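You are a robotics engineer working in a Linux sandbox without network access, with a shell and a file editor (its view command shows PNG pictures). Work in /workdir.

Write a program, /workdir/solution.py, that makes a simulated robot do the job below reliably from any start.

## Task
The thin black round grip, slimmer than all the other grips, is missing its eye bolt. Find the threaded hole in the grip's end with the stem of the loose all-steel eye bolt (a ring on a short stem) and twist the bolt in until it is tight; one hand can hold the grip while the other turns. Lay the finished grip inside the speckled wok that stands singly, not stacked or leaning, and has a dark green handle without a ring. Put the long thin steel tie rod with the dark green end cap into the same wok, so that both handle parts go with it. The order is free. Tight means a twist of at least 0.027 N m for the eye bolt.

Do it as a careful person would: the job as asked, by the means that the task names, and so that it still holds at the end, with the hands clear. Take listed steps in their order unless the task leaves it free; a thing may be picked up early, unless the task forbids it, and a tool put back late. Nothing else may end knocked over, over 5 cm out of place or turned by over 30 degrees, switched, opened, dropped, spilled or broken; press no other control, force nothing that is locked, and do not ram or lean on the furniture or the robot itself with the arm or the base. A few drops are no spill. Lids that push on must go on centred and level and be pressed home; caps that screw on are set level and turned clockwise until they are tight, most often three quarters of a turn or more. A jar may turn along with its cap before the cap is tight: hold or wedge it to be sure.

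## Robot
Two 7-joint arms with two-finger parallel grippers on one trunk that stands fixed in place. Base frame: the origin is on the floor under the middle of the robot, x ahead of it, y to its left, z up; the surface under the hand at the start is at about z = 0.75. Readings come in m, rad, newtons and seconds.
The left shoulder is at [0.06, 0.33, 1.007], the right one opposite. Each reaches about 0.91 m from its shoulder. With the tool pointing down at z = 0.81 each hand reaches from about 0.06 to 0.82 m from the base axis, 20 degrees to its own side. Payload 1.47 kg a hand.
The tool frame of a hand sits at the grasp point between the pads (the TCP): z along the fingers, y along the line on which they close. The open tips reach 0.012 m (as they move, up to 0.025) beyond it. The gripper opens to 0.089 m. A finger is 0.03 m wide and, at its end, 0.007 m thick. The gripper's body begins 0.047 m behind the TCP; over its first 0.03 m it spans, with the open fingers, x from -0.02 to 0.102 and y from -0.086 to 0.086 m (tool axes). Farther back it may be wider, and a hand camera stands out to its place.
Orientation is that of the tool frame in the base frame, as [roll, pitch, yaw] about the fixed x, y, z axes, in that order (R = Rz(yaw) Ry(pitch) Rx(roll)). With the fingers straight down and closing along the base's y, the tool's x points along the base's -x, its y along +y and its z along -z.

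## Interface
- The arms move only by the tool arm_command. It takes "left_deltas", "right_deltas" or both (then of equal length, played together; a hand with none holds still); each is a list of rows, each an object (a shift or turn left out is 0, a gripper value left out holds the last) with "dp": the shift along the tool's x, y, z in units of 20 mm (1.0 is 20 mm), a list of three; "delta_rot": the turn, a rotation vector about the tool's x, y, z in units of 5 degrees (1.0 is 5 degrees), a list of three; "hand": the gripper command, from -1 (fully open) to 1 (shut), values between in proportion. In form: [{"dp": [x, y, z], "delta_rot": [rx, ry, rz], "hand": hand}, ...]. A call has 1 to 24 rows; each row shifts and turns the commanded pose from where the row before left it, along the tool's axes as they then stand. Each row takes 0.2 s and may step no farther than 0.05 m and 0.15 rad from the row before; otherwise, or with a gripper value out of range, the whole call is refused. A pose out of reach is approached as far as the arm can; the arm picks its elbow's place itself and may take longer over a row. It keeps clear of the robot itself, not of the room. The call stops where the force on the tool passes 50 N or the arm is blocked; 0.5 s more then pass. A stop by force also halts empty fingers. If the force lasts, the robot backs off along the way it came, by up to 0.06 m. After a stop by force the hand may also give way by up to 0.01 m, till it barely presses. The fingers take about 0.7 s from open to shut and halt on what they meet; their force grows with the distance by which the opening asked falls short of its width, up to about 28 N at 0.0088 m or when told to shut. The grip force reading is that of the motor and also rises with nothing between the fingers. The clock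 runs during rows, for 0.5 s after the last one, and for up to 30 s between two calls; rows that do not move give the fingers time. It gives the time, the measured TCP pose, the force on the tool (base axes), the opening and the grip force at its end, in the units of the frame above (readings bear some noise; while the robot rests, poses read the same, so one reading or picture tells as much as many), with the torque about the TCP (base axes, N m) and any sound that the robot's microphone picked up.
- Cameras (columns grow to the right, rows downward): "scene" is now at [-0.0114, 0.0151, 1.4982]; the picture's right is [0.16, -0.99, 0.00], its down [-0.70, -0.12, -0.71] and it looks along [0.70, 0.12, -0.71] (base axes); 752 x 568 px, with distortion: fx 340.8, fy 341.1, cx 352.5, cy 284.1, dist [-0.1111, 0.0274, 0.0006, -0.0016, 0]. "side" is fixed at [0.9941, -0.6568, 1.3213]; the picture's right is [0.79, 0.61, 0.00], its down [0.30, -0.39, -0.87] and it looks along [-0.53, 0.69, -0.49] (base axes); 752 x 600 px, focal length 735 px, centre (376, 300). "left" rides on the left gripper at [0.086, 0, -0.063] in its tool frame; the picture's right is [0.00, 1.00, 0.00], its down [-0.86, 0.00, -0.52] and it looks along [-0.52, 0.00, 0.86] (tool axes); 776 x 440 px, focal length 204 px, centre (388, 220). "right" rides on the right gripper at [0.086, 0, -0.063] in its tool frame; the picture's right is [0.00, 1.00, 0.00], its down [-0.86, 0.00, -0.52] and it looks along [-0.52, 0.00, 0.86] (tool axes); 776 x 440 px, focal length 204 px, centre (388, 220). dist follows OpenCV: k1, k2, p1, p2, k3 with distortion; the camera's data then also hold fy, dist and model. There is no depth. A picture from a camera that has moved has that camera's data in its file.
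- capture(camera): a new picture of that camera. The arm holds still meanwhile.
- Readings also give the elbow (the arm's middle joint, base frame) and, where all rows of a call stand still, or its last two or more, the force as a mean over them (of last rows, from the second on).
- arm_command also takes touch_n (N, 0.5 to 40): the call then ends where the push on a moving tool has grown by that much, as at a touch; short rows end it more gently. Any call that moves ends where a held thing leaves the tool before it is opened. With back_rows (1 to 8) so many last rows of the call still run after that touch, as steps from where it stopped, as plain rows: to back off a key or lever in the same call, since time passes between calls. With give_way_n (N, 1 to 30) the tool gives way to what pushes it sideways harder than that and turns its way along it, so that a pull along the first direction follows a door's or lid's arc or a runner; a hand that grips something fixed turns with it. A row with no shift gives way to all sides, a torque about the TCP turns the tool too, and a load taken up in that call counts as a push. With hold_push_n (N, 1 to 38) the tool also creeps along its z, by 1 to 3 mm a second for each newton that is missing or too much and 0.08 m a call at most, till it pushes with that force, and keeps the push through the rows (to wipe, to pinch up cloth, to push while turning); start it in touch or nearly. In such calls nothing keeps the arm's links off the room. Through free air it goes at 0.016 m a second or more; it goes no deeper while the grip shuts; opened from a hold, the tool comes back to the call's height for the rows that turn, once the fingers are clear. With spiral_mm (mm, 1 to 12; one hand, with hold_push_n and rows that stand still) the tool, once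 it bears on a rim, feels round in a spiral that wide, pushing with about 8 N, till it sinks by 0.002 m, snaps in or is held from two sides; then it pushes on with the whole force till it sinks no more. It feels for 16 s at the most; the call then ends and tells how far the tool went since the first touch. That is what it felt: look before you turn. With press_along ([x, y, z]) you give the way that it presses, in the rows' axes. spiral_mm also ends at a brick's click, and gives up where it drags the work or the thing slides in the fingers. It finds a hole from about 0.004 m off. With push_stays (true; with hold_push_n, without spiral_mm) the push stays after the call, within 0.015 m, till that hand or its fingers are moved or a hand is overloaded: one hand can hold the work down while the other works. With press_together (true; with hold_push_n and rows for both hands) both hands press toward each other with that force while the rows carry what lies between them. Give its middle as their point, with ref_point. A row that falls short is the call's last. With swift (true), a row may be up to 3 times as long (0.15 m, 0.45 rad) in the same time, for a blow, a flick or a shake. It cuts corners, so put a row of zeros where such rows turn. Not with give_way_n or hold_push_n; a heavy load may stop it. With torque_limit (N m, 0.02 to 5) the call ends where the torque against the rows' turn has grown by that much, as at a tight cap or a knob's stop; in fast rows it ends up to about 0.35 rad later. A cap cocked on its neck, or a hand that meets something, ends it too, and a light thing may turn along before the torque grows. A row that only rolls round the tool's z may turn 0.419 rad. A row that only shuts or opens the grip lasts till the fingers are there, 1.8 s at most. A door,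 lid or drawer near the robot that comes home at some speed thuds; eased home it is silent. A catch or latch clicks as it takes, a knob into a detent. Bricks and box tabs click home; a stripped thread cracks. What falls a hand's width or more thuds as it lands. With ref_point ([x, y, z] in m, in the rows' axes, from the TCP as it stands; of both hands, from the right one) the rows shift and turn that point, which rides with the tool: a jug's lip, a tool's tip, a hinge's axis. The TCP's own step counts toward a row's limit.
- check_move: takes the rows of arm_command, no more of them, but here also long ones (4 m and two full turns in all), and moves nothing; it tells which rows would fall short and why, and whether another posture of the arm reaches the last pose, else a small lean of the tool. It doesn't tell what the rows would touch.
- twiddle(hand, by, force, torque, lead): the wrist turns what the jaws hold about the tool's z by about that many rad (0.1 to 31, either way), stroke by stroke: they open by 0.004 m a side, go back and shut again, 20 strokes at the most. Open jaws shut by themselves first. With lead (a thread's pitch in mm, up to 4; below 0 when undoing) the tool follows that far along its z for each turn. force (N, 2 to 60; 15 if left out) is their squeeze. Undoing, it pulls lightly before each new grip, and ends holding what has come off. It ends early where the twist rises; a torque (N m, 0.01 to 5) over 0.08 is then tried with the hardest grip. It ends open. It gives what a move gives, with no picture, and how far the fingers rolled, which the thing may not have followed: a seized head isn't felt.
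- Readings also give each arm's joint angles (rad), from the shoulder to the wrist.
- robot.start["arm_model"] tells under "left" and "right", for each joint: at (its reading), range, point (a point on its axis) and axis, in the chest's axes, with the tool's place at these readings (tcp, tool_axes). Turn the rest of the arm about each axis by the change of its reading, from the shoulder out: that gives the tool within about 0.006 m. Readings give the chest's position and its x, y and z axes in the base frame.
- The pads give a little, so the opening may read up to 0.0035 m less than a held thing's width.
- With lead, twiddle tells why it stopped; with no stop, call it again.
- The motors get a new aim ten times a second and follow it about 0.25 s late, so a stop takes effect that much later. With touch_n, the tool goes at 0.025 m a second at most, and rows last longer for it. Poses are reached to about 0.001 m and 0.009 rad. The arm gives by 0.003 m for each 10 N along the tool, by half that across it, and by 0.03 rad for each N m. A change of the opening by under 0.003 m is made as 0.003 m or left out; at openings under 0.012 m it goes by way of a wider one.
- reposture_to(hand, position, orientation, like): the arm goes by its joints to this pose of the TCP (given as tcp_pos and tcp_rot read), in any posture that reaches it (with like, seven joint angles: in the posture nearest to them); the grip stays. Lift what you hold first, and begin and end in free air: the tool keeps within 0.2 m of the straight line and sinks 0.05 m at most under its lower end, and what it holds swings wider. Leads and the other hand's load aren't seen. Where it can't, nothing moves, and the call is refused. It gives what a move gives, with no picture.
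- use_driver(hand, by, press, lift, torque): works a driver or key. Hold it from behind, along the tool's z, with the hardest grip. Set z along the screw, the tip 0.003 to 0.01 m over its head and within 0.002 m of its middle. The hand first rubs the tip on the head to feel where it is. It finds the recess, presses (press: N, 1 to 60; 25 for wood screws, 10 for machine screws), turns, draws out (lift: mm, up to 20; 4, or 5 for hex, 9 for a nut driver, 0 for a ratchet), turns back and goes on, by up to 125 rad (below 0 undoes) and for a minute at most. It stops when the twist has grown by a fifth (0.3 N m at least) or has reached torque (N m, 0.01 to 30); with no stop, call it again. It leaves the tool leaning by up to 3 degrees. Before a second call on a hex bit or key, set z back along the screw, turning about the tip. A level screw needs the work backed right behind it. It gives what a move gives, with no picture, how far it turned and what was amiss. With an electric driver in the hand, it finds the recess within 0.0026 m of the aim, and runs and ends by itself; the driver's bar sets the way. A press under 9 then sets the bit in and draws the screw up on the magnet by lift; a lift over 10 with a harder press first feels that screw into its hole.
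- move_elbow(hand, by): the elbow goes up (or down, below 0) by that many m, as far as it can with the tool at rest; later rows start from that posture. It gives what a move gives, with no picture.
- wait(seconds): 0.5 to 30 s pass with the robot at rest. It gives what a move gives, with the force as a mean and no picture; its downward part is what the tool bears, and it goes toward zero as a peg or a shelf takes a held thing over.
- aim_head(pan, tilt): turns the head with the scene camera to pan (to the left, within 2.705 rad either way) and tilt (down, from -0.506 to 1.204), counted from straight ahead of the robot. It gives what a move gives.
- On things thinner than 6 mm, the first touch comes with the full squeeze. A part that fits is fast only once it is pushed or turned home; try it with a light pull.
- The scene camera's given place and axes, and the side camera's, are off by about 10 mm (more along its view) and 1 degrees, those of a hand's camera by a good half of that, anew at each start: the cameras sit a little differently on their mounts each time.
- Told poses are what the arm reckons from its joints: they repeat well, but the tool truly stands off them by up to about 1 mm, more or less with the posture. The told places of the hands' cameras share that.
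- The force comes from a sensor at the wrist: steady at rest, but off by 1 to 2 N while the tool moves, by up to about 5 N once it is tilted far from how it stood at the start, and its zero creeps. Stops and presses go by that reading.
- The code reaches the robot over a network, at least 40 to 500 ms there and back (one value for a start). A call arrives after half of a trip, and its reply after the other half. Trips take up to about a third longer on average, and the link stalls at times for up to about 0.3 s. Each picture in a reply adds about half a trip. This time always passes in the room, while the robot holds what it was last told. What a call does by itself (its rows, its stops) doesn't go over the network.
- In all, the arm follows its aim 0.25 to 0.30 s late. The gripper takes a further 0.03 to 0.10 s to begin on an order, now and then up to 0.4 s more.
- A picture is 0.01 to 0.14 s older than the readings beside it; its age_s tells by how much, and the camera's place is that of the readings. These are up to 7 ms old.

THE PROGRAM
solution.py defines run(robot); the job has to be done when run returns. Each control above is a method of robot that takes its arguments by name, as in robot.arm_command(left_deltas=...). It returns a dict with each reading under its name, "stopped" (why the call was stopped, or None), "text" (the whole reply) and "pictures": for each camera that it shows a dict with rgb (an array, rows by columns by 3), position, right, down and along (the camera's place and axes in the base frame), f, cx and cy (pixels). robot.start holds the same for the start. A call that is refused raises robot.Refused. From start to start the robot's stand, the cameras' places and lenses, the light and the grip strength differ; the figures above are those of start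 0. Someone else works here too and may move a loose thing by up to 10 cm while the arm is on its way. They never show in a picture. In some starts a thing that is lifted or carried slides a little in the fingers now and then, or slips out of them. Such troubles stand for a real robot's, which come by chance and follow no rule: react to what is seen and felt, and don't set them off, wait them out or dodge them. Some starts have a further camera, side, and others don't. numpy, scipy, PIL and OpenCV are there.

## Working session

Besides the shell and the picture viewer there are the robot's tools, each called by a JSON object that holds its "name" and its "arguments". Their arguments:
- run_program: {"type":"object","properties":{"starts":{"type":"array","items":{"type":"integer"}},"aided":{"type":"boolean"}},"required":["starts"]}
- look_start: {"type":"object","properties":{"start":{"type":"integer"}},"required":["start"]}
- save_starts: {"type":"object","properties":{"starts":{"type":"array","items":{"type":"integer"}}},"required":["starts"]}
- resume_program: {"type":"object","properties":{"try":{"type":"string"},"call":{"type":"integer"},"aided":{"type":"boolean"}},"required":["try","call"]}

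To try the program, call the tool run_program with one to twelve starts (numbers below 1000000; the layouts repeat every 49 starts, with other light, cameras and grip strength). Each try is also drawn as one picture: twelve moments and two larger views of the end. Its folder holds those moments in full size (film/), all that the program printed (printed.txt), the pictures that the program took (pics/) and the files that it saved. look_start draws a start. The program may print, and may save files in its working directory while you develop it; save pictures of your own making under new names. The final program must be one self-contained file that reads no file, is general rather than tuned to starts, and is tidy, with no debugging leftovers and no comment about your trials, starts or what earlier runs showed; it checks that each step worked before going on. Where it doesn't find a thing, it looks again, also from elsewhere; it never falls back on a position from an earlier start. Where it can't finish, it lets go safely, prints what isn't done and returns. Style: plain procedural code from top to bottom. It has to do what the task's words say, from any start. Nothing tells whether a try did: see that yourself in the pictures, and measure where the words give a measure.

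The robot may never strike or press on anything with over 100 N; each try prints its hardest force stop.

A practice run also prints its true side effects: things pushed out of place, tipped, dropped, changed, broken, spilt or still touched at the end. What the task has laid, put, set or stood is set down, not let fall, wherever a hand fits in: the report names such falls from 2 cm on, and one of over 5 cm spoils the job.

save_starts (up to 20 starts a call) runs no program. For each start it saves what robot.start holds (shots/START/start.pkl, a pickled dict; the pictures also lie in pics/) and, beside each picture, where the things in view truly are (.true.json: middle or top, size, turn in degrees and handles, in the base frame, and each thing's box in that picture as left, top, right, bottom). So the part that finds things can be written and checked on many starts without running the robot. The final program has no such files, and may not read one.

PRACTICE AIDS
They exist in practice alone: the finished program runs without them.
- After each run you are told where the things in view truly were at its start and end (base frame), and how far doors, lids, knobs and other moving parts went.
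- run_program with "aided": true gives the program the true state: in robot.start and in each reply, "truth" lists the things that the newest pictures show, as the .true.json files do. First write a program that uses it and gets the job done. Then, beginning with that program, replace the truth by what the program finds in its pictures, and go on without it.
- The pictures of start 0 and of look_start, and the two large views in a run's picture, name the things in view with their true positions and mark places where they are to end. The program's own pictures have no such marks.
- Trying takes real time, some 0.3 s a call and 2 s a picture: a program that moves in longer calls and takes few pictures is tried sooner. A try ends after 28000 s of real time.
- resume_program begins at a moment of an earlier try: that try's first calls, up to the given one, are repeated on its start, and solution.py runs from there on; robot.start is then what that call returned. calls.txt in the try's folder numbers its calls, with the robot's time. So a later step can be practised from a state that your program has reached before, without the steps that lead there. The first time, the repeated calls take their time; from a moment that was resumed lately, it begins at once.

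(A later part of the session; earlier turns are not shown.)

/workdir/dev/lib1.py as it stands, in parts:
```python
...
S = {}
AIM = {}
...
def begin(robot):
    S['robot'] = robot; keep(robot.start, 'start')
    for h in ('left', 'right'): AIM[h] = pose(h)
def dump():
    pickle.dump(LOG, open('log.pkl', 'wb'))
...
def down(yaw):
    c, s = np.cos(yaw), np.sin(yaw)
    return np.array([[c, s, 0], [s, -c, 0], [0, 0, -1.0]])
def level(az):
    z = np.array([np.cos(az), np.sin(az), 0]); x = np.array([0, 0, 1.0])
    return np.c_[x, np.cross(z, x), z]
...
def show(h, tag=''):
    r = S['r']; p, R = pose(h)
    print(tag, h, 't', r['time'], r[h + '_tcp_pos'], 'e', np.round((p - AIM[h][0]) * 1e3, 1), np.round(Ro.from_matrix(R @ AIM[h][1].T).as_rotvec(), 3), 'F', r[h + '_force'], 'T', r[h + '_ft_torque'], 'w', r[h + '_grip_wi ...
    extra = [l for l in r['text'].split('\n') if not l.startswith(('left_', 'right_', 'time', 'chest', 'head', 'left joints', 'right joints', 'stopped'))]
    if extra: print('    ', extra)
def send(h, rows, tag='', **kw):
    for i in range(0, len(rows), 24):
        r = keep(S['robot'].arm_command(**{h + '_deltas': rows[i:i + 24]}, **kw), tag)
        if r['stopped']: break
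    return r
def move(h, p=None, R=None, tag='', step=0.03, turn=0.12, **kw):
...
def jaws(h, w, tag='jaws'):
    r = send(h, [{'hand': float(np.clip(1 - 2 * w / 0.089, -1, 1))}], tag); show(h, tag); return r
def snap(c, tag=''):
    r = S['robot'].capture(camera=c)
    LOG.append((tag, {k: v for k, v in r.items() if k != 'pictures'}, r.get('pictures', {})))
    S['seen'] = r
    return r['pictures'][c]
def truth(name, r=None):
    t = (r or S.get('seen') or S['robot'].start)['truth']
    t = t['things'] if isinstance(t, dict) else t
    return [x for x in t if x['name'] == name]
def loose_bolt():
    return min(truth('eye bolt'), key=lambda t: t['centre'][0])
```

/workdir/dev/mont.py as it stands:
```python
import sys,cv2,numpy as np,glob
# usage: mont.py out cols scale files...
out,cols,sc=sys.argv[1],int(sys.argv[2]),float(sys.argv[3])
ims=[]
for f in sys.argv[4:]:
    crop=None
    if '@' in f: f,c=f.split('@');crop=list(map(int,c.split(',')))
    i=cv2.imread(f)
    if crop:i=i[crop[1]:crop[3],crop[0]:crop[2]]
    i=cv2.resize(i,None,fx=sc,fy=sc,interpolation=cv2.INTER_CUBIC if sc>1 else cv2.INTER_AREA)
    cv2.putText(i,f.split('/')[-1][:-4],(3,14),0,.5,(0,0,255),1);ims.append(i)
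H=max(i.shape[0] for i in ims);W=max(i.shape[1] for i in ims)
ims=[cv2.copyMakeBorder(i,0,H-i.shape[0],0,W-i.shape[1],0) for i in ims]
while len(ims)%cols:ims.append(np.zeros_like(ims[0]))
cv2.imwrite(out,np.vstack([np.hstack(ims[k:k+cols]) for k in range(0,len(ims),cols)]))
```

{"name": "resume_program", "arguments": {"try": "runs/004_start0", "call": 24, "aided": true}}

```text
start 0: the program ran to its end; ended at 67 s after 23 calls; force stops 0; side effects: grip/cap is still touched; picture: runs/007_start0/film.png
truly, at the start (base frame, m): thin round grip middle [0.356, -0.155, 0.761], turned -90.0 degrees; wok top [0.737, 0.048, 0.753], turned -75.0 degrees; handle tie rod middle [0.442, 0.063, 0.764], turned -90.0 degrees; speckled wok middle [0.737, 0.048, 0.794], turned -75.0 degrees; tie rod end cap middle [0.415, 0.063, 0.764], slid to 0.0002 (shut 0.0, open 0.08); eye bolt middle [0.419, -0.06, 0.752], turned -90.0 degrees; eye bolt middle [0.638, -0.288, 0.796], turned -90.0 degrees; eye bolt middle [0.651, -0.239, 0.77], turned -90.0 degrees; eye bolt middle [0.639, -0.338, 0.77], turned -90.0 degrees; eye bolt middle [0.657, -0.305, 0.77], turned -90.0 degrees; thick round grip middle [0.723, -0.288, 0.796], turned -90.0 degrees; patterned rag middle [0.681, -0.122, 0.752], its own corners [[0.613, -0.136, 0.755], [0.62, -0.1, 0.753], [0.744, -0.109, 0.753], [0.738, -0.145, 0.755]], 41% lying open; wok handle middle [0.747, -0.23, 0.793], turned -175.0 degrees; wok handle middle [0.673, 0.279, 0.811], turned -74.0 degrees; eyeless round grip middle [0.72, -0.272, 0.77], turned -90.0 degrees
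truly, at the end (base frame, m): thin round grip middle [0.356, -0.155, 0.761], turned -90.0 degrees; wok top [0.737, 0.048, 0.753], turned -75.0 degrees; handle tie rod middle [0.442, 0.063, 0.764], turned -90.0 degrees; speckled wok middle [0.737, 0.048, 0.794], turned -75.0 degrees; eye bolt middle [0.416, -0.042, 0.902], turned -10.0 degrees; tie rod end cap middle [0.415, 0.063, 0.764], slid to 0.0002 (shut 0.0, open 0.08); patterned rag middle [0.681, -0.122, 0.752], its own corners [[0.613, -0.136, 0.755], [0.62, -0.1, 0.753], [0.744, -0.109, 0.753], [0.738, -0.145, 0.755]], 41% lying open; eye bolt middle [0.651, -0.239, 0.77], turned -90.0 degrees; screwdriver middle [0.742, 0.077, 0.773], turned 6.0 degrees; eye bolt middle [0.638, -0.288, 0.796], turned -90.0 degrees; eye bolt middle [0.657, -0.305, 0.77], turned -90.0 degrees; screw middle [0.772, -0.131, 0.762], turned -91.0 degrees; nut middle [0.767, -0.148, 0.756], turned -87.0 degrees; nut middle [0.763, -0.167, 0.757], turned -71.0 degrees; nut middle [0.767, -0.156, 0.757], turned -74.0 degrees; screw middle [0.775, -0.147, 0.762], turned 108.0 degrees
truly, parts that move: tie rod end cap slides from 0 (shut) to 80 (open) mm: 0.2 at the start, 0.2 to 0.2 on the way, 0.2 at the end
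6, -0.042, 0.902], 'size': [0.031, 0.006, 0.043], 'yaw': -10.0, 'tilt': 0, 'foot_top_z': [0.881, 0.924]}
jaws right t 57.5 [0.4173, -0.042, 0.9423] e [-0.1 -0.2  0.5] [-0.001  0.     0.   ] F [-0.2, 0.2, 0.0] T [-0.03, -0.03, 0.0] w 0.0199 0.1 q [ 0.41 -0.01  0.26  2.12  0.    1.03  0.85] None
up right t 58.6 [0.4175, -0.042, 0.9432] e [ 0.1 -0.2 -0.1] [0. 0. 0.] F [0.0, 0.1, 0.0] T [-0.01, -0.01, 0.0] w 0.0199 0.1 q [ 0.41 -0.01  0.26  2.12  0.    1.03  0.85] None
jaws right t 59.9 [0.4175, -0.042, 0.9431] e [ 0.1 -0.2 -0.2] [-0.001  0.     0.   ] F [0.0, 0.1, 0.0] T [-0.01, -0.01, 0.0] w 0.012 0.1 q [ 0.41 -0.01  0.26  2.12  0.    1.03  0.85] None
 left t 59.9 [0.4205, -0.0194, 0.9004] e [ 0.   0.1 -0.2] [ 0.    -0.     0.002] F [-0.2, 0.2, -0.2] T [-0.01, 0.0, 0.04] w 0.0288 28.1 q [ 0.42  0.45 -0.16  2.27  1.69  1.59 -2.71] None
jaws right t 60.9 [0.4175, -0.042, 0.9431] e [ 0.1 -0.2 -0.2] [-0.001  0.     0.   ] F [-0.2, 0.0, 0.0] T [-0.01, -0.03, -0.01] w 0.0079 0.1 q [ 0.41 -0.01  0.26  2.12  0.    1.03  0.85] None
 left t 60.9 [0.4205, -0.0194, 0.9004] e [ 0.   0.1 -0.2] [ 0.    -0.     0.001] F [0.0, 0.0, -0.1] T [-0.01, -0.01, 0.01] w 0.0288 28.6 q [ 0.42  0.45 -0.16  2.27  1.69  1.59 -2.71] None
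jaws right t 62.6 [0.4175, -0.0421, 0.9431] e [ 0.1 -0.3 -0.2] [-0.001  0.     0.   ] F [-0.1, -0.1, -0.1] T [-0.01, -0.02, -0.01] w 0.0043 26.2 q [ 0.41 -0.01  0.26  2.12  0.    1.03  0.85] None
 left t 62.6 [0.4205, -0.0194, 0.9004] e [ 0.   0.1 -0.2] [-0.    -0.     0.002] F [0.0, 0.3, -0.1] T [-0.01, -0.01, 0.02] w 0.0288 27.8 q [ 0.42  0.45 -0.16  2.27  1.69  1.59 -2.71] None
jaws right t 63.6 [0.4175, -0.0421, 0.9431] e [ 0.1 -0.3 -0.2] [-0.001  0.     0.   ] F [-0.2, -0.1, 0.0] T [0.0, -0.02, -0.01] w 0.0043 26.1 q [ 0.41 -0.01  0.26  2.12  0.    1.03  0.85] None
 left t 63.6 [0.4205, -0.0194, 0.9004] e [ 0.   0.1 -0.2] [-0.  0.  0.] F [-0.2, 0.1, 0.0] T [-0.01, -0.01, 0.05] w 0.0288 27.8 q [ 0.42  0.45 -0.16  2.27  1.69  1.59 -2.71] None
{'name': 'eye bolt', 'centre': [0.416, -0.042, 0.902], 'size': [0.031, 0.006, 0.043], 'yaw': -10.0, 'tilt': 0, 'foot_top_z': [0.881, 0.924]}
jaws right t 65.3 [0.4175, -0.0421, 0.9431] e [ 0.1 -0.3 -0.2] [-0.001  0.     0.   ] F [-0.1, 0.0, 0.0] T [0.01, -0.02, 0.0] w 0.0199 0.0 q [ 0.41 -0.01  0.26  2.12  0.    1.03  0.85] None
up right t 66.4 [0.4173, -0.042, 0.9451] e [-0.1 -0.2  0.3] [-0.001  0.     0.   ] F [-0.1, 0.2, 0.3] T [-0.02, -0.01, 0.0] w 0.0199 0.0 q [ 0.41 -0.01  0.26  2.12  0.    1.04  0.85] None
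```

```bash
cd /workdir; cut -c1-170 runs/007_start0/printed.txt | sed 's/q \[.*//'
```

```text
deeper right t 41.4 [0.4172, -0.0414, 0.9398] e [-0.2  0.4  4.1] [0. 0. 0.] F [-0.2, 0.0, 1.2] T [0.01, -0.01, 0.01] w 0.0196 0.0 
 left t 41.4 [0.4205, -0.0194, 0.9001] e [ 0.   0.1 -0.5] [ 0.    -0.     0.002] F [0.0, 0.3, -1.1] T [0.01, -0.02, 0.03] w 0.0288 27.9 
up right t 42.5 [0.4173, -0.0414, 0.9401] e [-0.1  0.4 -0.2] [-0.    -0.002  0.   ] F [-0.1, -0.1, 0.7] T [0.02, 0.0, 0.01] w 0.0196 0.1 
jaws right t 43.9 [0.4172, -0.0413, 0.94] e [-0.2  0.5 -0.3] [0. 0. 0.] F [0.0, 0.0, 0.4] T [0.01, 0.0, 0.01] w 0.0115 0.2 
 left t 43.9 [0.4205, -0.0194, 0.9004] e [ 0.   0.1 -0.2] [-0.001 -0.001  0.003] F [-0.1, 0.0, -0.2] T [0.0, -0.01, 0.03] w 0.0288 27.8 
jaws right t 45.5 [0.4173, -0.0413, 0.94] e [-0.1  0.5 -0.3] [0. 0. 0.] F [0.1, -0.1, 0.2] T [0.02, 0.02, 0.0] w 0.0072 0.1 
 left t 45.5 [0.4205, -0.0194, 0.9004] e [ 0.   0.1 -0.2] [-0.001 -0.001 -0.   ] F [0.0, 0.0, -0.2] T [-0.02, -0.01, 0.01] w 0.0288 27.8 
jaws right t 47.0 [0.4173, -0.0415, 0.94] e [-0.1  0.3 -0.3] [0. 0. 0.] F [-0.2, -0.6, 0.2] T [0.0, -0.01, 0.0] w 0.0048 0.2 
 left t 47.0 [0.4205, -0.0192, 0.9004] e [ 0.   0.3 -0.2] [-0.     0.     0.001] F [-0.2, 0.6, -0.1] T [-0.03, -0.01, 0.05] w 0.0288 28.3 
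jaws right t 48.3 [0.4172, -0.042, 0.9403] e [-0.2 -0.2  0. ] [-0.001  0.     0.   ] F [0.0, -1.0, 0.2] T [-0.01, 0.01, 0.0] w 0.0043 26.4 
 left t 48.3 [0.4206, -0.0191, 0.9008] e [0.1 0.4 0.2] [-0.003 -0.002  0.   ] F [-0.3, 1.0, 1.2] T [-0.07, -0.01, 0.06] w 0.0288 27.8 
{'name': 'eye bolt', 'centre': [0.416, -0.042, 0.903], 'size': [0.031, 0.006, 0.043], 'yaw': -10.0, 'tilt': 0, 'foot_top_z': [0.881, 0.924]}
jaws right t 50.0 [0.4173, -0.0419, 0.9404] e [-0.1 -0.1  0.1] [0. 0. 0.] F [0.0, -0.1, 0.2] T [0.02, 0.0, 0.0] w 0.0199 0.0 
up right t 51.1 [0.4173, -0.0418, 0.9425] e [-0.1  0.   0.7] [0. 0. 0.] F [-0.1, 0.0, 0.1] T [-0.01, -0.02, 0.0] w 0.0199 0.3 
jaws right t 52.3 [0.4173, -0.0418, 0.9423] e [-0.1  0.   0.5] [0. 0. 0.] F [-0.1, 0.0, 0.1] T [-0.01, -0.02, -0.01] w 0.012 0.0 
 left t 52.3 [0.4205, -0.0194, 0.9004] e [ 0.   0.1 -0.2] [ 0.    -0.     0.002] F [0.0, -0.1, -0.2] T [-0.01, -0.01, 0.02] w 0.0288 28.1 
jaws right t 53.4 [0.4173, -0.0418, 0.9424] e [-0.1  0.   0.6] [0. 0. 0.] F [-0.1, 0.0, 0.1] T [-0.01, -0.02, 0.0] w 0.0079 0.1 
 left t 53.4 [0.4205, -0.0194, 0.9004] e [ 0.   0.1 -0.2] [ 0. -0. -0.] F [-0.1, -0.1, -0.3] T [-0.03, 0.0, 0.03] w 0.0288 27.6 
jaws right t 54.8 [0.4172, -0.042, 0.9423] e [-0.2 -0.2  0.5] [-0.001  0.     0.   ] F [-0.2, -0.4, 0.0] T [0.0, 0.0, 0.0] w 0.0043 25.9 
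 left t 54.8 [0.4205, -0.0193, 0.9004] e [ 0.   0.2 -0.2] [-0.     0.     0.003] F [0.2, 0.4, -0.1] T [-0.01, -0.02, 0.0] w 0.0288 28.0 
jaws right t 55.8 [0.4172, -0.042, 0.9423] e [-0.2 -0.2  0.5] [-0.001  0.     0.   ] F [-0.4, -0.2, 0.1] T [-0.04, -0.02, 0.0] w 0.0043 26.2 
 left t 55.8 [0.4205, -0.0193, 0.9004] e [ 0.   0.2 -0.2] [-0.  0.  0.] F [0.0, 0.4, -0.2] T [-0.03, 0.0, 0.04] w 0.0288 27.4 
{'name': 'eye bolt', 'centre': [0.416, -0.042, 0.902], 'size': [0.031, 0.006, 0.043], 'yaw': -10.0, 'tilt': 0, 'foot_top_z': [0.881, 0.924]}
jaws right t 57.5 [0.4173, -0.042, 0.9423] e [-0.1 -0.2  0.5] [-0.001  0.     0.   ] F [-0.2, 0.2, 0.0] T [-0.03, -0.03, 0.0] w 0.0199 0.1 
up right t 58.6 [0.4175, -0.042, 0.9432] e [ 0.1 -0.2 -0.1] [0. 0. 0.] F [0.0, 0.1, 0.0] T [-0.01, -0.01, 0.0] w 0.0199 0.1 
jaws right t 59.9 [0.4175, -0.042, 0.9431] e [ 0.1 -0.2 -0.2] [-0.001  0.     0.   ] F [0.0, 0.1, 0.0] T [-0.01, -0.01, 0.0] w 0.012 0.1 
 left t 59.9 [0.4205, -0.0194, 0.9004] e [ 0.   0.1 -0.2] [ 0.    -0.     0.002] F [-0.2, 0.2, -0.2] T [-0.01, 0.0, 0.04] w 0.0288 28.1 
jaws right t 60.9 [0.4175, -0.042, 0.9431] e [ 0.1 -0.2 -0.2] [-0.001  0.     0.   ] F [-0.2, 0.0, 0.0] T [-0.01, -0.03, -0.01] w 0.0079 0.1 
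 left t 60.9 [0.4205, -0.0194, 0.9004] e [ 0.   0.1 -0.2] [ 0.    -0.     0.001] F [0.0, 0.0, -0.1] T [-0.01, -0.01, 0.01] w 0.0288 28.6 
jaws right t 62.6 [0.4175, -0.0421, 0.9431] e [ 0.1 -0.3 -0.2] [-0.001  0.     0.   ] F [-0.1, -0.1, -0.1] T [-0.01, -0.02, -0.01] w 0.0043 26.2 
 left t 62.6 [0.4205, -0.0194, 0.9004] e [ 0.   0.1 -0.2] [-0.    -0.     0.002] F [0.0, 0.3, -0.1] T [-0.01, -0.01, 0.02] w 0.0288 27.8 
jaws right t 63.6 [0.4175, -0.0421, 0.9431] e [ 0.1 -0.3 -0.2] [-0.001  0.     0.   ] F [-0.2, -0.1, 0.0] T [0.0, -0.02, -0.01] w 0.0043 26.1 
 left t 63.6 [0.4205, -0.0194, 0.9004] e [ 0.   0.1 -0.2] [-0.  0.  0.] F [-0.2, 0.1, 0.0] T [-0.01, -0.01, 0.05] w 0.0288 27.8 
{'name': 'eye bolt', 'centre': [0.416, -0.042, 0.902], 'size': [0.031, 0.006, 0.043], 'yaw': -10.0, 'tilt': 0, 'foot_top_z': [0.881, 0.924]}
jaws right t 65.3 [0.4175, -0.0421, 0.9431] e [ 0.1 -0.3 -0.2] [-0.001  0.     0.   ] F [-0.1, 0.0, 0.0] T [0.01, -0.02, 0.0] w 0.0199 0.0 
up right t 66.4 [0.4173, -0.042, 0.9451] e [-0.1 -0.2  0.3] [-0.001  0.     0.   ] F [-0.1, 0.2, 0.3] T [-0.02, -0.01, 0.0] w 0.0199 0.0 
```

```bash
cd /workdir; cat > dev/e6.py <<'E'
def held_bolt():
    return min(truth('eye bolt'), key=lambda t: t['centre'][0])
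def run(robot):
    begin(robot)
    try:
        D = down(np.pi); L = level(np.radians(-100)); B = down(np.radians(-10))
        jaws('left', 0.05); show('right')
        move('right', AIM['right'][0] + [0, 0, 0.03], B, 'up'); snap('left', 'inB'); print(loose_bolt())
        move('right', [0.40, -0.38, 1.05], None, 'away')
        move('left', [0.40, -0.02, 0.92], D, 'down'); jaws('left', 0.06)
        for k in range(3):
            if k: snap('left', 'grip')
            g = truth('thin round grip', None if k else robot.start)[0]; print(g)
            c = np.array(g['centre']); a = np.radians(g['yaw'] + 90); u = np.array([np.cos(a), np.sin(a), 0])
            if u[0] < 0: u = -u; a += np.pi
            p = c - u * 0.030; R = down(a + np.pi)
            move('left', [p[0], p[1], [0.84, 0.81, 0.777][k]], R, 'to grip')
        jaws('left', 0.0)
        move('left', AIM['left'][0] + [0, 0, 0.04], None, 'lift', step=0.01)
        move('left', [0.42, -0.02, 0.90], None, 'lift')
        move('left', [0.42, -0.02, 0.89], L, 'level'); snap('left', 'level'); g = truth('thin round grip')[0]; print(g)
        top = np.array(g['centre']); top[2] = g['foot_top_z'][1]
        move('right', top + [0, -0.1, 0.13], B, 'above')
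        move('right', top + [0, 0, 0.07], B, 'above'); snap('left', 'pre')
        b = held_bolt(); print(b, truth('thin round grip'))
        d = top - np.array(b['centre']); d[2] = top[2] + 0.004 - b['foot_top_z'][0]
        move('right', AIM['right'][0] + d, B, 'near', step=0.01); snap('left', 'pre'); snap('right', 'pre'); snap('side')
        b = held_bolt(); print(b, truth('thin round grip'))
    finally:
        dump()
E
cat dev/lib1.py dev/e6.py > solution.py
```

```text
(no output)
```

{"name": "resume_program", "arguments": {"try": "runs/006_start0", "call": 24, "aided": true}}

```text
start 0: the program ran to its end; ended at 76 s after 23 calls; force stops 0; side effects: grip is still touched; grip/cap is still touched; picture: runs/008_start0/film.png
truly, at the start (base frame, m): thin round grip middle [0.356, -0.155, 0.761], turned -90.0 degrees; wok top [0.737, 0.048, 0.753], turned -75.0 degrees; handle tie rod middle [0.442, 0.063, 0.764], turned -90.0 degrees; speckled wok middle [0.737, 0.048, 0.794], turned -75.0 degrees; tie rod end cap middle [0.415, 0.063, 0.764], slid to 0.0002 (shut 0.0, open 0.08); eye bolt middle [0.419, -0.06, 0.752], turned -90.0 degrees; eye bolt middle [0.638, -0.288, 0.796], turned -90.0 degrees; eye bolt middle [0.651, -0.239, 0.77], turned -90.0 degrees; eye bolt middle [0.639, -0.338, 0.77], turned -90.0 degrees; eye bolt middle [0.657, -0.305, 0.77], turned -90.0 degrees; thick round grip middle [0.723, -0.288, 0.796], turned -90.0 degrees; patterned rag middle [0.681, -0.122, 0.752], its own corners [[0.613, -0.136, 0.755], [0.62, -0.1, 0.753], [0.744, -0.109, 0.753], [0.738, -0.145, 0.755]], 41% lying open; wok handle middle [0.747, -0.23, 0.793], turned -175.0 degrees; wok handle middle [0.673, 0.279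, 0.811], turned -74.0 degrees; eyeless round grip middle [0.72, -0.272, 0.77], turned -90.0 degrees
truly, at the end (base frame, m): thin round grip middle [0.417, -0.036, 0.86], turned -4.0 degrees; wok top [0.737, 0.048, 0.753], turned -75.0 degrees; handle tie rod middle [0.442, 0.063, 0.764], turned -90.0 degrees; speckled wok middle [0.737, 0.048, 0.794], turned -75.0 degrees; eye bolt middle [0.417, -0.036, 0.959], turned -10.0 degrees; tie rod end cap middle [0.415, 0.063, 0.764], slid to 0.0002 (shut 0.0, open 0.08); patterned rag middle [0.681, -0.122, 0.752], its own corners [[0.613, -0.136, 0.755], [0.62, -0.1, 0.753], [0.744, -0.109, 0.753], [0.738, -0.145, 0.755]], 41% lying open; eye bolt middle [0.651, -0.239, 0.77], turned -90.0 degrees; screwdriver middle [0.742, 0.077, 0.773], turned 6.0 degrees; eye bolt middle [0.638, -0.288, 0.796], turned -90.0 degrees; eye bolt middle [0.657, -0.305, 0.77], turned -90.0 degrees; screw middle [0.772, -0.131, 0.762], turned -91.0 degrees; nut middle [0.767, -0.148, 0.756], turned -87.0 degrees; nut middle [0.763, -0.167, 0.757], turned -71.0 degrees; nut middle [0.767, -0.156, 0.757], turned -74.0 degrees; screw middle [0.775, -0.147, 0.762], turned 108.0 degrees
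truly, parts that move: tie rod end cap slides from 0 (shut) to 80 (open) mm: 0.2 at the start, 0.2 to 0.2 on the way, 0.2 at the end
] F [0.0, -0.2, -0.1] T [0.02, 0.0, -0.01] w 0.06 0.0 q [ 1.09  0.48 -0.03  1.88  0.02  0.79 -2.09] None
{'name': 'thin round grip', 'centre': [0.356, -0.155, 0.761], 'size': [0.022, 0.022, 0.148], 'yaw': -90.0, 'tilt': 90, 'foot_top_z': [0.75, 0.772]}
to grip left t 57.5 [0.3257, -0.1566, 0.7777] e [-0.3 -1.6  0.7] [-0.002  0.002  0.   ] F [0.2, -0.4, 0.1] T [0.05, 0.03, 0.0] w 0.06 0.1 q [ 1.09  0.54 -0.02  1.89  0.02  0.71 -2.08] None
jaws left t 59.0 [0.326, -0.1562, 0.7772] e [ 0.  -1.2  0.2] [-0.002 -0.     0.   ] F [-0.3, -0.4, 0.0] T [0.06, -0.03, 0.01] w 0.0221 27.7 q [ 1.09  0.54 -0.02  1.89  0.02  0.71 -2.08] None
lift left t 60.8 [0.3255, -0.1564, 0.8176] e [-0.5 -1.4  0.6] [-0.002  0.002  0.   ] F [-0.3, -0.3, -0.6] T [0.03, -0.04, 0.01] w 0.0221 27.9 q [ 1.08  0.46 -0.01  1.87  0.01  0.8  -2.08] None
lift left t 63.0 [0.4191, -0.0206, 0.9005] e [-0.9 -0.6  0.5] [-0.002  0.002  0.   ] F [-0.4, -0.3, -0.6] T [0.04, -0.04, 0.01] w 0.0221 27.8 q [ 0.89  0.18 -0.13  2.02  0.03  0.94 -2.39] None
level left t 67.3 [0.4195, -0.021, 0.8909] e [-0.5 -1.   0.9] [-0.001 -0.002  0.009] F [-0.2, -0.2, -0.6] T [-0.02, 0.0, 0.04] w 0.0221 27.6 q [ 0.35  0.47 -0.08  2.27  1.68  1.56 -2.74] None
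{'name': 'thin round grip', 'centre': [0.416, -0.036, 0.86], 'size': [0.022, 0.022, 0.148], 'yaw': -4.0, 'tilt': 0, 'foot_top_z': [0.785, 0.934]}
above right t 70.5 [0.4157, -0.1347, 1.0656] e [-0.3  1.3  1.6] [-0.     0.    -0.001] F [0.1, -0.2, 0.2] T [0.03, 0.01, 0.0] w 0.0043 25.9 q [ 0.4  -0.25  0.09  2.02  0.02  1.37  0.66] None
above right t 72.3 [0.4156, -0.0347, 1.0056] e [-0.4  1.3  1.6] [ 0.002 -0.    -0.001] F [0.0, -0.2, 0.1] T [0.02, 0.0, 0.0] w 0.0043 25.9 q [ 0.47 -0.05  0.22  1.98  0.01  1.2   0.86] None
{'name': 'eye bolt', 'centre': [0.416, -0.035, 0.982], 'size': [0.031, 0.006, 0.043], 'yaw': -10.0, 'tilt': 0, 'foot_top_z': [0.961, 1.004]} [{'name': 'thin round grip', 'centre': [0.417, -0.036, 0.86], 'size': [0.022, 0.022, 0.148], 'yaw': -4.0, 'tilt': 0, 'foot_top_z': [0.785, 0.934]}]
near right t 74.2 [0.4162, -0.0363, 0.982] e [0.2 0.7 1. ] [-0.     0.    -0.001] F [0.1, 0.1, 0.2] T [0.0, 0.01, 0.0] w 0.0043 26.0 q [ 0.47 -0.04  0.22  2.04  0.01  1.14  0.86] None
{'name': 'eye bolt', 'centre': [0.417, -0.036, 0.959], 'size': [0.031, 0.006, 0.043], 'yaw': -10.0, 'tilt': 0, 'foot_top_z': [0.938, 0.981]} [{'name': 'thin round grip', 'centre': [0.417, -0.036, 0.86], 'size': [0.022, 0.022, 0.148], 'yaw': -4.0, 'tilt': 0, 'foot_top_z': [0.785, 0.934]}]
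```

```bash
cd /workdir; tail -5 runs/008_start0/calls.txt; python3 dev/mont.py view/a.png 2 2.5 $(for f in $(ls runs/008_start0/pics/*_{left,right}.png | sort| tail -4); do echo $f@240,60,540,330; done)
```

```text
43 72.6 s capture
44 74.2 s arm_command
45 74.5 s capture
46 75.0 s capture
47 75.5 s capture
```

View /workdir/view/a.png

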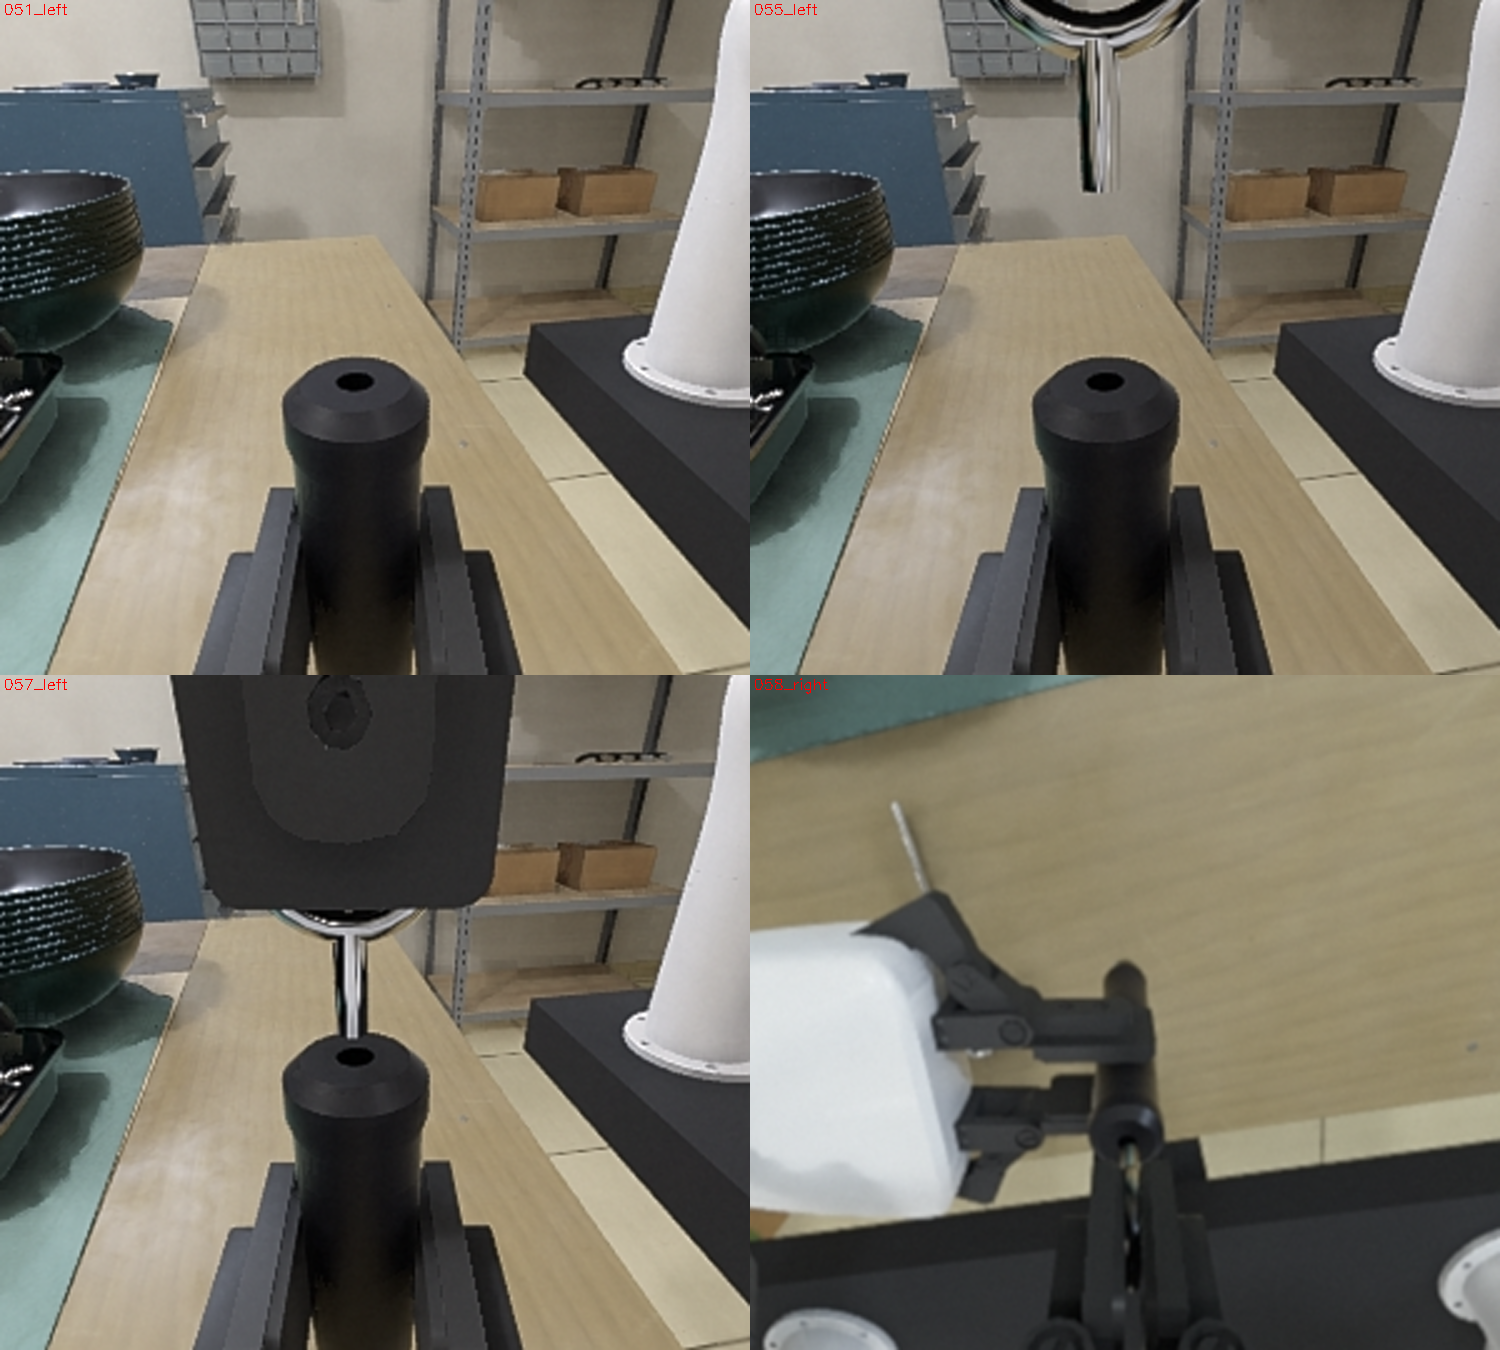

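```bash
cd /workdir; cat > dev/e7.py <<'E'
def held_bolt():
    return min(truth('eye bolt'), key=lambda t: t['centre'][0])
def st(tag=''):
    snap('left', tag); b = held_bolt(); g = truth('thin round grip')[0]
    print('   TRUE bolt', b['centre'], b['yaw'], b['tilt'], b['foot_top_z'], 'grip', g['centre'], g['yaw'], g['tilt'], g['foot_top_z'])
def run(robot):
    begin(robot)
    try:
        move('right', AIM['right'][0] + [0, 0, -0.012], None, 'touch', step=0.001, touch_n=2); st()
        r = send('right', [{}] * 3, hold_push_n=6, spiral_mm=4); show('right', 'spiral'); show('left'); st()
        for k in range(4):
            r = send('right', [{'delta_rot': [0, 0, 2.5]}] * 3, hold_push_n=4, torque_limit=0.08); show('right', 'turn'); show('left')
        st()
    finally:
        dump()
E
cat dev/lib1.py dev/e7.py > solution.py
```

```text
(no output)
```

{"name": "resume_program", "arguments": {"try": "runs/008_start0", "call": 44, "aided": true}}

```text
start 0: the program ran to its end; ended at 102 s after 9 calls; force stops 0; side effects: grip is still touched; grip/cap is still touched; picture: runs/009_start0/film.png
truly, at the start (base frame, m): thin round grip middle [0.356, -0.155, 0.761], turned -90.0 degrees; wok top [0.737, 0.048, 0.753], turned -75.0 degrees; handle tie rod middle [0.442, 0.063, 0.764], turned -90.0 degrees; speckled wok middle [0.737, 0.048, 0.794], turned -75.0 degrees; tie rod end cap middle [0.415, 0.063, 0.764], slid to 0.0002 (shut 0.0, open 0.08); eye bolt middle [0.419, -0.06, 0.752], turned -90.0 degrees; eye bolt middle [0.638, -0.288, 0.796], turned -90.0 degrees; eye bolt middle [0.651, -0.239, 0.77], turned -90.0 degrees; eye bolt middle [0.639, -0.338, 0.77], turned -90.0 degrees; eye bolt middle [0.657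, -0.305, 0.77], turned -90.0 degrees; thick round grip middle [0.723, -0.288, 0.796], turned -90.0 degrees; patterned rag middle [0.681, -0.122, 0.752], its own corners [[0.613, -0.136, 0.755], [0.62, -0.1, 0.753], [0.744, -0.109, 0.753], [0.738, -0.145, 0.755]], 41% lying open; wok handle middle [0.747, -0.23, 0.793], turned -175.0 degrees; wok handle middle [0.673, 0.279, 0.811], turned -74.0 degrees; eyeless round grip middle [0.72, -0.272, 0.77], turned -90.0 degrees
truly, at the end (base frame, m): thin round grip middle [0.416, -0.037, 0.859], turned -9.0 degrees; wok top [0.737, 0.048, 0.753], turned -75.0 degrees; handle tie rod middle [0.442, 0.063, 0.764], turned -90.0 degrees; speckled wok middle [0.737, 0.048, 0.794], turned -75.0 degrees; eye bolt middle [0.415, -0.036, 0.95], turned -136.0 degrees; tie rod end cap middle [0.415, 0.063, 0.764], slid to 0.0002 (shut 0.0, open 0.08); patterned rag middle [0.681, -0.122, 0.752], its own corners [[0.613, -0.136, 0.755], [0.62, -0.1, 0.753], [0.744, -0.109, 0.753], [0.738, -0.145, 0.755]], 41% lying open; eye bolt middle [0.651, -0.239, 0.77], turned -90.0 degrees; screwdriver middle [0.742, 0.077, 0.773], turned 6.0 degrees; eye bolt middle [0.638, -0.288, 0.796], turned -90.0 degrees; eye bolt middle [0.657, -0.305, 0.77], turned -90.0 degrees; screw middle [0.772, -0.131, 0.762], turned -91.0 degrees; nut middle [0.767, -0.148, 0.756], turned -87.0 degrees; nut middle [0.763, -0.167, 0.757], turned -71.0 degrees; nut middle [0.767, -0.156, 0.757], turned -74.0 degrees; screw middle [0.775, -0.147, 0.762], turned 108.0 degrees
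truly, parts that move: tie rod end cap slides from 0 (shut) to 80 (open) mm: 0.2 at the start, 0.2 to 0.2 on the way, 0.2 at the end
01] F [2.1, -1.0, 6.6] T [0.0, 0.0, 0.01] w 0.0043 26.1 q [ 0.46 -0.03  0.23  2.07  0.    1.1   0.86] None
     ['the right tool went since the first touch: [-0.0009, 0.0, 0.0001]']
 left t 95.5 [0.4191, -0.0203, 0.8891] e [-0.1  0.3 -1.2] [-0.001 -0.003  0.   ] F [-2.0, 0.6, -7.2] T [0.05, -0.16, -0.01] w 0.0221 28.3 q [ 0.34  0.47 -0.08  2.27  1.68  1.56 -2.74] None
     ['the right tool went since the first touch: [-0.0009, 0.0, 0.0001]']
   TRUE bolt [0.416, -0.036, 0.949] -10.0 0 [0.927, 0.97] grip [0.416, -0.036, 0.858] -9.0 0 [0.784, 0.932]
turn right t 97.5 [0.4157, -0.0354, 0.9711] e [-0.4  1.1  0.7] [ 0.    -0.008 -0.652] F [2.7, -0.8, 4.3] T [-0.03, 0.03, 0.0] w 0.0043 26.4 q [ 0.45 -0.03  0.24  2.07  0.    1.1   1.52] None
 left t 97.5 [0.419, -0.0205, 0.8902] e [-0.2  0.1 -0.1] [-0.002 -0.003 -0.   ] F [-2.3, 0.8, -5.3] T [0.03, -0.22, -0.05] w 0.0221 27.8 q [ 0.34  0.47 -0.08  2.27  1.68  1.56 -2.74] None
turn right t 98.9 [0.4152, -0.0359, 0.9711] e [-0.9  0.6  0.7] [ 0.002 -0.008 -1.304] F [2.9, 0.0, 3.5] T [0.01, -0.03, 0.01] w 0.0043 25.6 q [ 0.44 -0.03  0.26  2.07  0.    1.1   2.17] None
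 left t 98.9 [0.4185, -0.0212, 0.8904] e [-0.7 -0.6  0.1] [-0.002 -0.005 -0.002] F [-2.7, -0.4, -4.2] T [0.02, -0.17, -0.05] w 0.0221 28.4 q [ 0.34  0.47 -0.07  2.27  1.68  1.56 -2.74] None
turn right t 100.4 [0.4154, -0.0358, 0.971] e [-0.7  0.7  0.6] [ 0.005 -0.003 -1.962] F [2.9, -1.4, 3.8] T [-0.06, -0.05, 0.0] w 0.0043 26.5 q [ 0.42 -0.03  0.26  2.07  0.    1.1   2.82] None
 left t 100.4 [0.4184, -0.0209, 0.8903] e [-0.8 -0.3  0. ] [-0.001 -0.005 -0.003] F [-2.8, 1.0, -4.6] T [-0.03, -0.16, -0.05] w 0.0221 27.8 q [ 0.34  0.47 -0.07  2.27  1.68  1.56 -2.74] None
turn right t 101.6 [0.4156, -0.0357, 0.9711] e [-0.5  0.8  0.7] [ 0.005 -0.006 -2.191] F [3.3, -0.8, 3.2] T [-0.03, -0.03, 0.0] w 0.0043 26.3 q [ 0.42 -0.03  0.27  2.06  0.    1.1   3.06] None
     ['right hand out of reach, approached as far as the arm can: row 2 (row 2: joint 7 at its end (1 is at the shoulder); short by 0.0 m and 0.209 rad)']
 left t 101.6 [0.4185, -0.0209, 0.8904] e [-0.7 -0.3  0.1] [-0.002 -0.005 -0.   ] F [-3.0, 0.5, -4.1] T [-0.04, -0.19, -0.07] w 0.0223 28.0 q [ 0.34  0.47 -0.07  2.27  1.68  1.56 -2.74] None
     ['right hand out of reach, approached as far as the arm can: row 2 (row 2: joint 7 at its end (1 is at the shoulder); short by 0.0 m and 0.209 rad)']
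   TRUE bolt [0.415, -0.036, 0.95] -136.0 0 [0.928, 0.971] grip [0.416, -0.037, 0.859] -9.0 0 [0.785, 0.933]
```

```bash
cd /workdir; sed 's/q \[[^]]*\]//' runs/009_start0/printed.txt | head -8; tail -3 runs/009_start0/calls.txt
```

```text
touch right t 77.6 [0.416, -0.0363, 0.9709] e [-0.1  0.2  0.5] [ 0.002  0.002 -0.   ] F [0.3, 0.1, 0.9] T [0.05, 0.08, 0.01] w 0.0043 26.6  None
   TRUE bolt [0.416, -0.036, 0.949] -10.0 0 [0.928, 0.971] grip [0.416, -0.036, 0.859] -9.0 0 [0.785, 0.933]
spiral right t 95.5 [0.4152, -0.0359, 0.9702] e [-0.9  0.6 -0.2] [ 0.001 -0.007  0.001] F [2.1, -1.0, 6.6] T [0.0, 0.0, 0.01] w 0.0043 26.1  None
     ['the right tool went since the first touch: [-0.0009, 0.0, 0.0001]']
 left t 95.5 [0.4191, -0.0203, 0.8891] e [-0.1  0.3 -1.2] [-0.001 -0.003  0.   ] F [-2.0, 0.6, -7.2] T [0.05, -0.16, -0.01] w 0.0221 28.3  None
     ['the right tool went since the first touch: [-0.0009, 0.0, 0.0001]']
   TRUE bolt [0.416, -0.036, 0.949] -10.0 0 [0.927, 0.97] grip [0.416, -0.036, 0.858] -9.0 0 [0.784, 0.932]
turn right t 97.5 [0.4157, -0.0354, 0.9711] e [-0.4  1.1  0.7] [ 0.    -0.008 -0.652] F [2.7, -0.8, 4.3] T [-0.03, 0.03, 0.0] w 0.0043 26.4  None
51 100.4 s arm_command
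52 101.6 s arm_command
53 101.9 s capture
```

```bash
cd /workdir; cat > dev/e8.py <<'E'
def held_bolt():
    return min(truth('eye bolt'), key=lambda t: t['centre'][0])
def st(tag=''):
    snap('left', tag); b = held_bolt(); g = truth('thin round grip')[0]
    print('   TRUE bolt', b['centre'], b['yaw'], b['tilt'], b['foot_top_z'], 'grip', g['centre'], g['yaw'], g['tilt'], g['foot_top_z'])
def brief(tag):
    r = S['r']; print(tag, r['time'], r['right_tcp_pos'], r['right_joint angles'][6], r['right_force'], r['right_ft_torque'], r['left_ft_torque'], r['right_grip_width'], r['stopped'], [l for l in r['text'].split('\n') if 'heard' in l])
def run(robot):
    begin(robot)
    try:
        move('right', AIM['right'][0] + [0.0008, 0, 0.001], None, 'centre')
        for k in range(24):
            send('right', [{'hand': 0.0}, {}] + [{'delta_rot': [0, 0, -4.5]}] * 8); brief('back')
            if k % 3 == 0: st()
            send('right', [{'hand': 1.0}]); brief('shut')
            r = send('right', [{'delta_rot': [0, 0, 1.5]}] * 24, torque_limit=0.04); brief('turn')
            if r['stopped']: break
        st()
    finally:
        dump()
E
cat dev/lib1.py dev/e8.py > solution.py
```

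```text
(no output)
```

{"name": "resume_program", "arguments": {"try": "runs/009_start0", "call": 51, "aided": true}}

```text
start 0: the program ran to its end; ended at 250 s after 42 calls; force stops 0; side effects: grip is still touched; grip/cap is still touched; picture: runs/010_start0/film.png
truly, at the start (base frame, m): thin round grip middle [0.356, -0.155, 0.761], turned -90.0 degrees; wok top [0.737, 0.048, 0.753], turned -75.0 degrees; handle tie rod middle [0.442, 0.063, 0.764], turned -90.0 degrees; speckled wok middle [0.737, 0.048, 0.794], turned -75.0 degrees; tie rod end cap middle [0.415, 0.063, 0.764], slid to 0.0002 (shut 0.0, open 0.08); eye bolt middle [0.419, -0.06, 0.752], turned -90.0 degrees; eye bolt middle [0.638, -0.288, 0.796], turned -90.0 degrees; eye bolt middle [0.651, -0.239, 0.77], turned -90.0 degrees; eye bolt middle [0.639, -0.338, 0.77], turned -90.0 degrees; eye bolt middle [0.657, -0.305, 0.77], turned -90.0 degrees; thick round grip middle [0.723, -0.288, 0.796], turned -90.0 degrees; patterned rag middle [0.681, -0.122, 0.752], its own corners [[0.613, -0.136, 0.755], [0.62, -0.1, 0.753], [0.744, -0.109, 0.753], [0.738, -0.145, 0.755]], 41% lying open; wok handle middle [0.747, -0.23, 0.793], turned -175.0 degrees; wok handle middle [0.673, 0.279, 0.811], turned -74.0 degrees; eyeless round grip middle [0.72, -0.272, 0.77], turned -90.0 degrees
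truly, at the end (base frame, m): thin round grip middle [0.416, -0.037, 0.858], turned -7.0 degrees; wok top [0.737, 0.048, 0.753], turned -75.0 degrees; handle tie rod middle [0.442, 0.063, 0.764], turned -90.0 degrees; speckled wok middle [0.737, 0.048, 0.794], turned -75.0 degrees; eye bolt middle [0.415, -0.037, 0.943], turned 2.0 degrees; tie rod end cap middle [0.415, 0.063, 0.764], slid to 0.0002 (shut 0.0, open 0.08); patterned rag middle [0.681, -0.122, 0.752], its own corners [[0.613, -0.136, 0.755], [0.62, -0.1, 0.753], [0.744, -0.109, 0.753], [0.738, -0.145, 0.755]], 41% lying open; eye bolt middle [0.651, -0.239, 0.77], turned -90.0 degrees; screwdriver middle [0.742, 0.077, 0.773], turned 6.0 degrees; eye bolt middle [0.638, -0.288, 0.796], turned -90.0 degrees; eye bolt middle [0.657, -0.305, 0.77], turned -90.0 degrees; screw middle [0.772, -0.131, 0.762], turned -91.0 degrees; nut middle [0.767, -0.148, 0.756], turned -87.0 degrees; nut middle [0.763, -0.167, 0.757], turned -71.0 degrees; nut middle [0.767, -0.156, 0.757], turned -74.0 degrees; screw middle [0.775, -0.147, 0.762], turned 108.0 degrees
truly, parts that move: tie rod end cap slides from 0 (shut) to 80 (open) mm: 0.2 at the start, 0.2 to 0.2 on the way, 0.2 at the end
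043 None []
back 183.2 [0.4128, -0.0375, 0.9675] -0.33 [0.2, -0.2, 0.2] [0.02, 0.04, 0.01] [0.04, 0.0, 0.0] 0.0439 None []
   TRUE bolt [0.416, -0.037, 0.945] -123.0 0 [0.924, 0.967] grip [0.416, -0.037, 0.858] -7.0 0 [0.784, 0.932]
shut 185.1 [0.414, -0.0388, 0.9673] -0.325 [2.5, -1.1, 0.3] [-0.02, -0.02, 0.0] [-0.05, -0.14, 0.0] 0.0043 None []
turn 193.1 [0.4142, -0.0377, 0.9675] 2.817 [5.4, 2.2, 0.2] [0.08, -0.07, 0.02] [0.09, -0.3, -0.08] 0.0043 None []
back 196.8 [0.4126, -0.0383, 0.967] -0.325 [0.3, -0.3, 0.1] [0.04, 0.06, 0.01] [0.02, 0.0, 0.02] 0.0439 None []
shut 198.2 [0.4136, -0.0391, 0.967] -0.321 [2.5, -1.4, 0.2] [-0.02, -0.01, 0.01] [-0.09, -0.14, -0.03] 0.0043 None []
turn 206.3 [0.4143, -0.0373, 0.9672] 2.815 [5.1, 2.9, 0.2] [0.16, -0.13, 0.03] [0.07, -0.23, -0.06] 0.0043 None []
back 209.9 [0.4126, -0.0383, 0.967] -0.333 [0.0, -0.2, 0.1] [0.03, 0.01, 0.01] [0.0, 0.0, 0.03] 0.0439 None []
shut 211.4 [0.4138, -0.0393, 0.9669] -0.326 [2.5, -1.2, 0.1] [-0.02, -0.05, 0.0] [-0.05, -0.14, 0.02] 0.0043 None []
turn 217.0 [0.4145, -0.037, 0.9668] 2.812 [5.0, 2.4, 0.1] [0.07, -0.14, 0.01] [0.05, -0.22, -0.06] 0.0043 None []
back 220.6 [0.4127, -0.0379, 0.9671] -0.326 [0.2, 0.0, 0.1] [0.0, 0.02, 0.01] [0.02, 0.0, 0.02] 0.0439 None []
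   TRUE bolt [0.416, -0.037, 0.944] 58.0 0 [0.922, 0.966] grip [0.416, -0.037, 0.858] -7.0 0 [0.784, 0.932]
shut 222.5 [0.4136, -0.0392, 0.967] -0.321 [2.4, -1.5, 0.3] [-0.01, -0.02, -0.02] [-0.04, -0.15, -0.02] 0.0043 None []
turn 230.5 [0.4141, -0.0376, 0.9672] 2.815 [5.7, 3.0, 0.1] [0.14, -0.14, 0.01] [0.11, -0.24, -0.08] 0.0043 None []
back 234.1 [0.413, -0.038, 0.967] -0.332 [0.1, -0.1, 0.0] [0.02, 0.02, 0.01] [-0.02, 0.02, 0.0] 0.0439 None []
shut 235.5 [0.4139, -0.0388, 0.967] -0.326 [2.4, -1.5, 0.0] [-0.02, -0.03, 0.0] [-0.06, -0.12, -0.02] 0.0043 None []
turn 241.9 [0.4145, -0.0375, 0.9675] 2.81 [5.2, 2.6, -0.1] [0.13, -0.14, 0.02] [0.09, -0.2, -0.06] 0.0043 None []
back 245.6 [0.4121, -0.038, 0.9672] -0.326 [0.0, -0.3, -0.1] [0.06, 0.0, 0.0] [0.0, 0.0, 0.04] 0.0439 None []
shut 247.1 [0.4134, -0.0389, 0.9668] -0.325 [2.6, -1.4, 0.0] [-0.03, -0.03, 0.0] [-0.08, -0.14, -0.01] 0.0043 None []
turn 249.7 [0.4126, -0.0379, 0.9666] 0.639 [1.3, 0.3, 0.0] [0.04, 0.01, -0.04] [-0.04, -0.05, 0.09] 0.0043 stopped in row 9 (right hand): the torque grew by the amount asked; the commanded pose is now the measured one []
   TRUE bolt [0.415, -0.038, 0.943] 2.0 0 [0.921, 0.965] grip [0.416, -0.037, 0.858] -7.0 0 [0.784, 0.932]
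```

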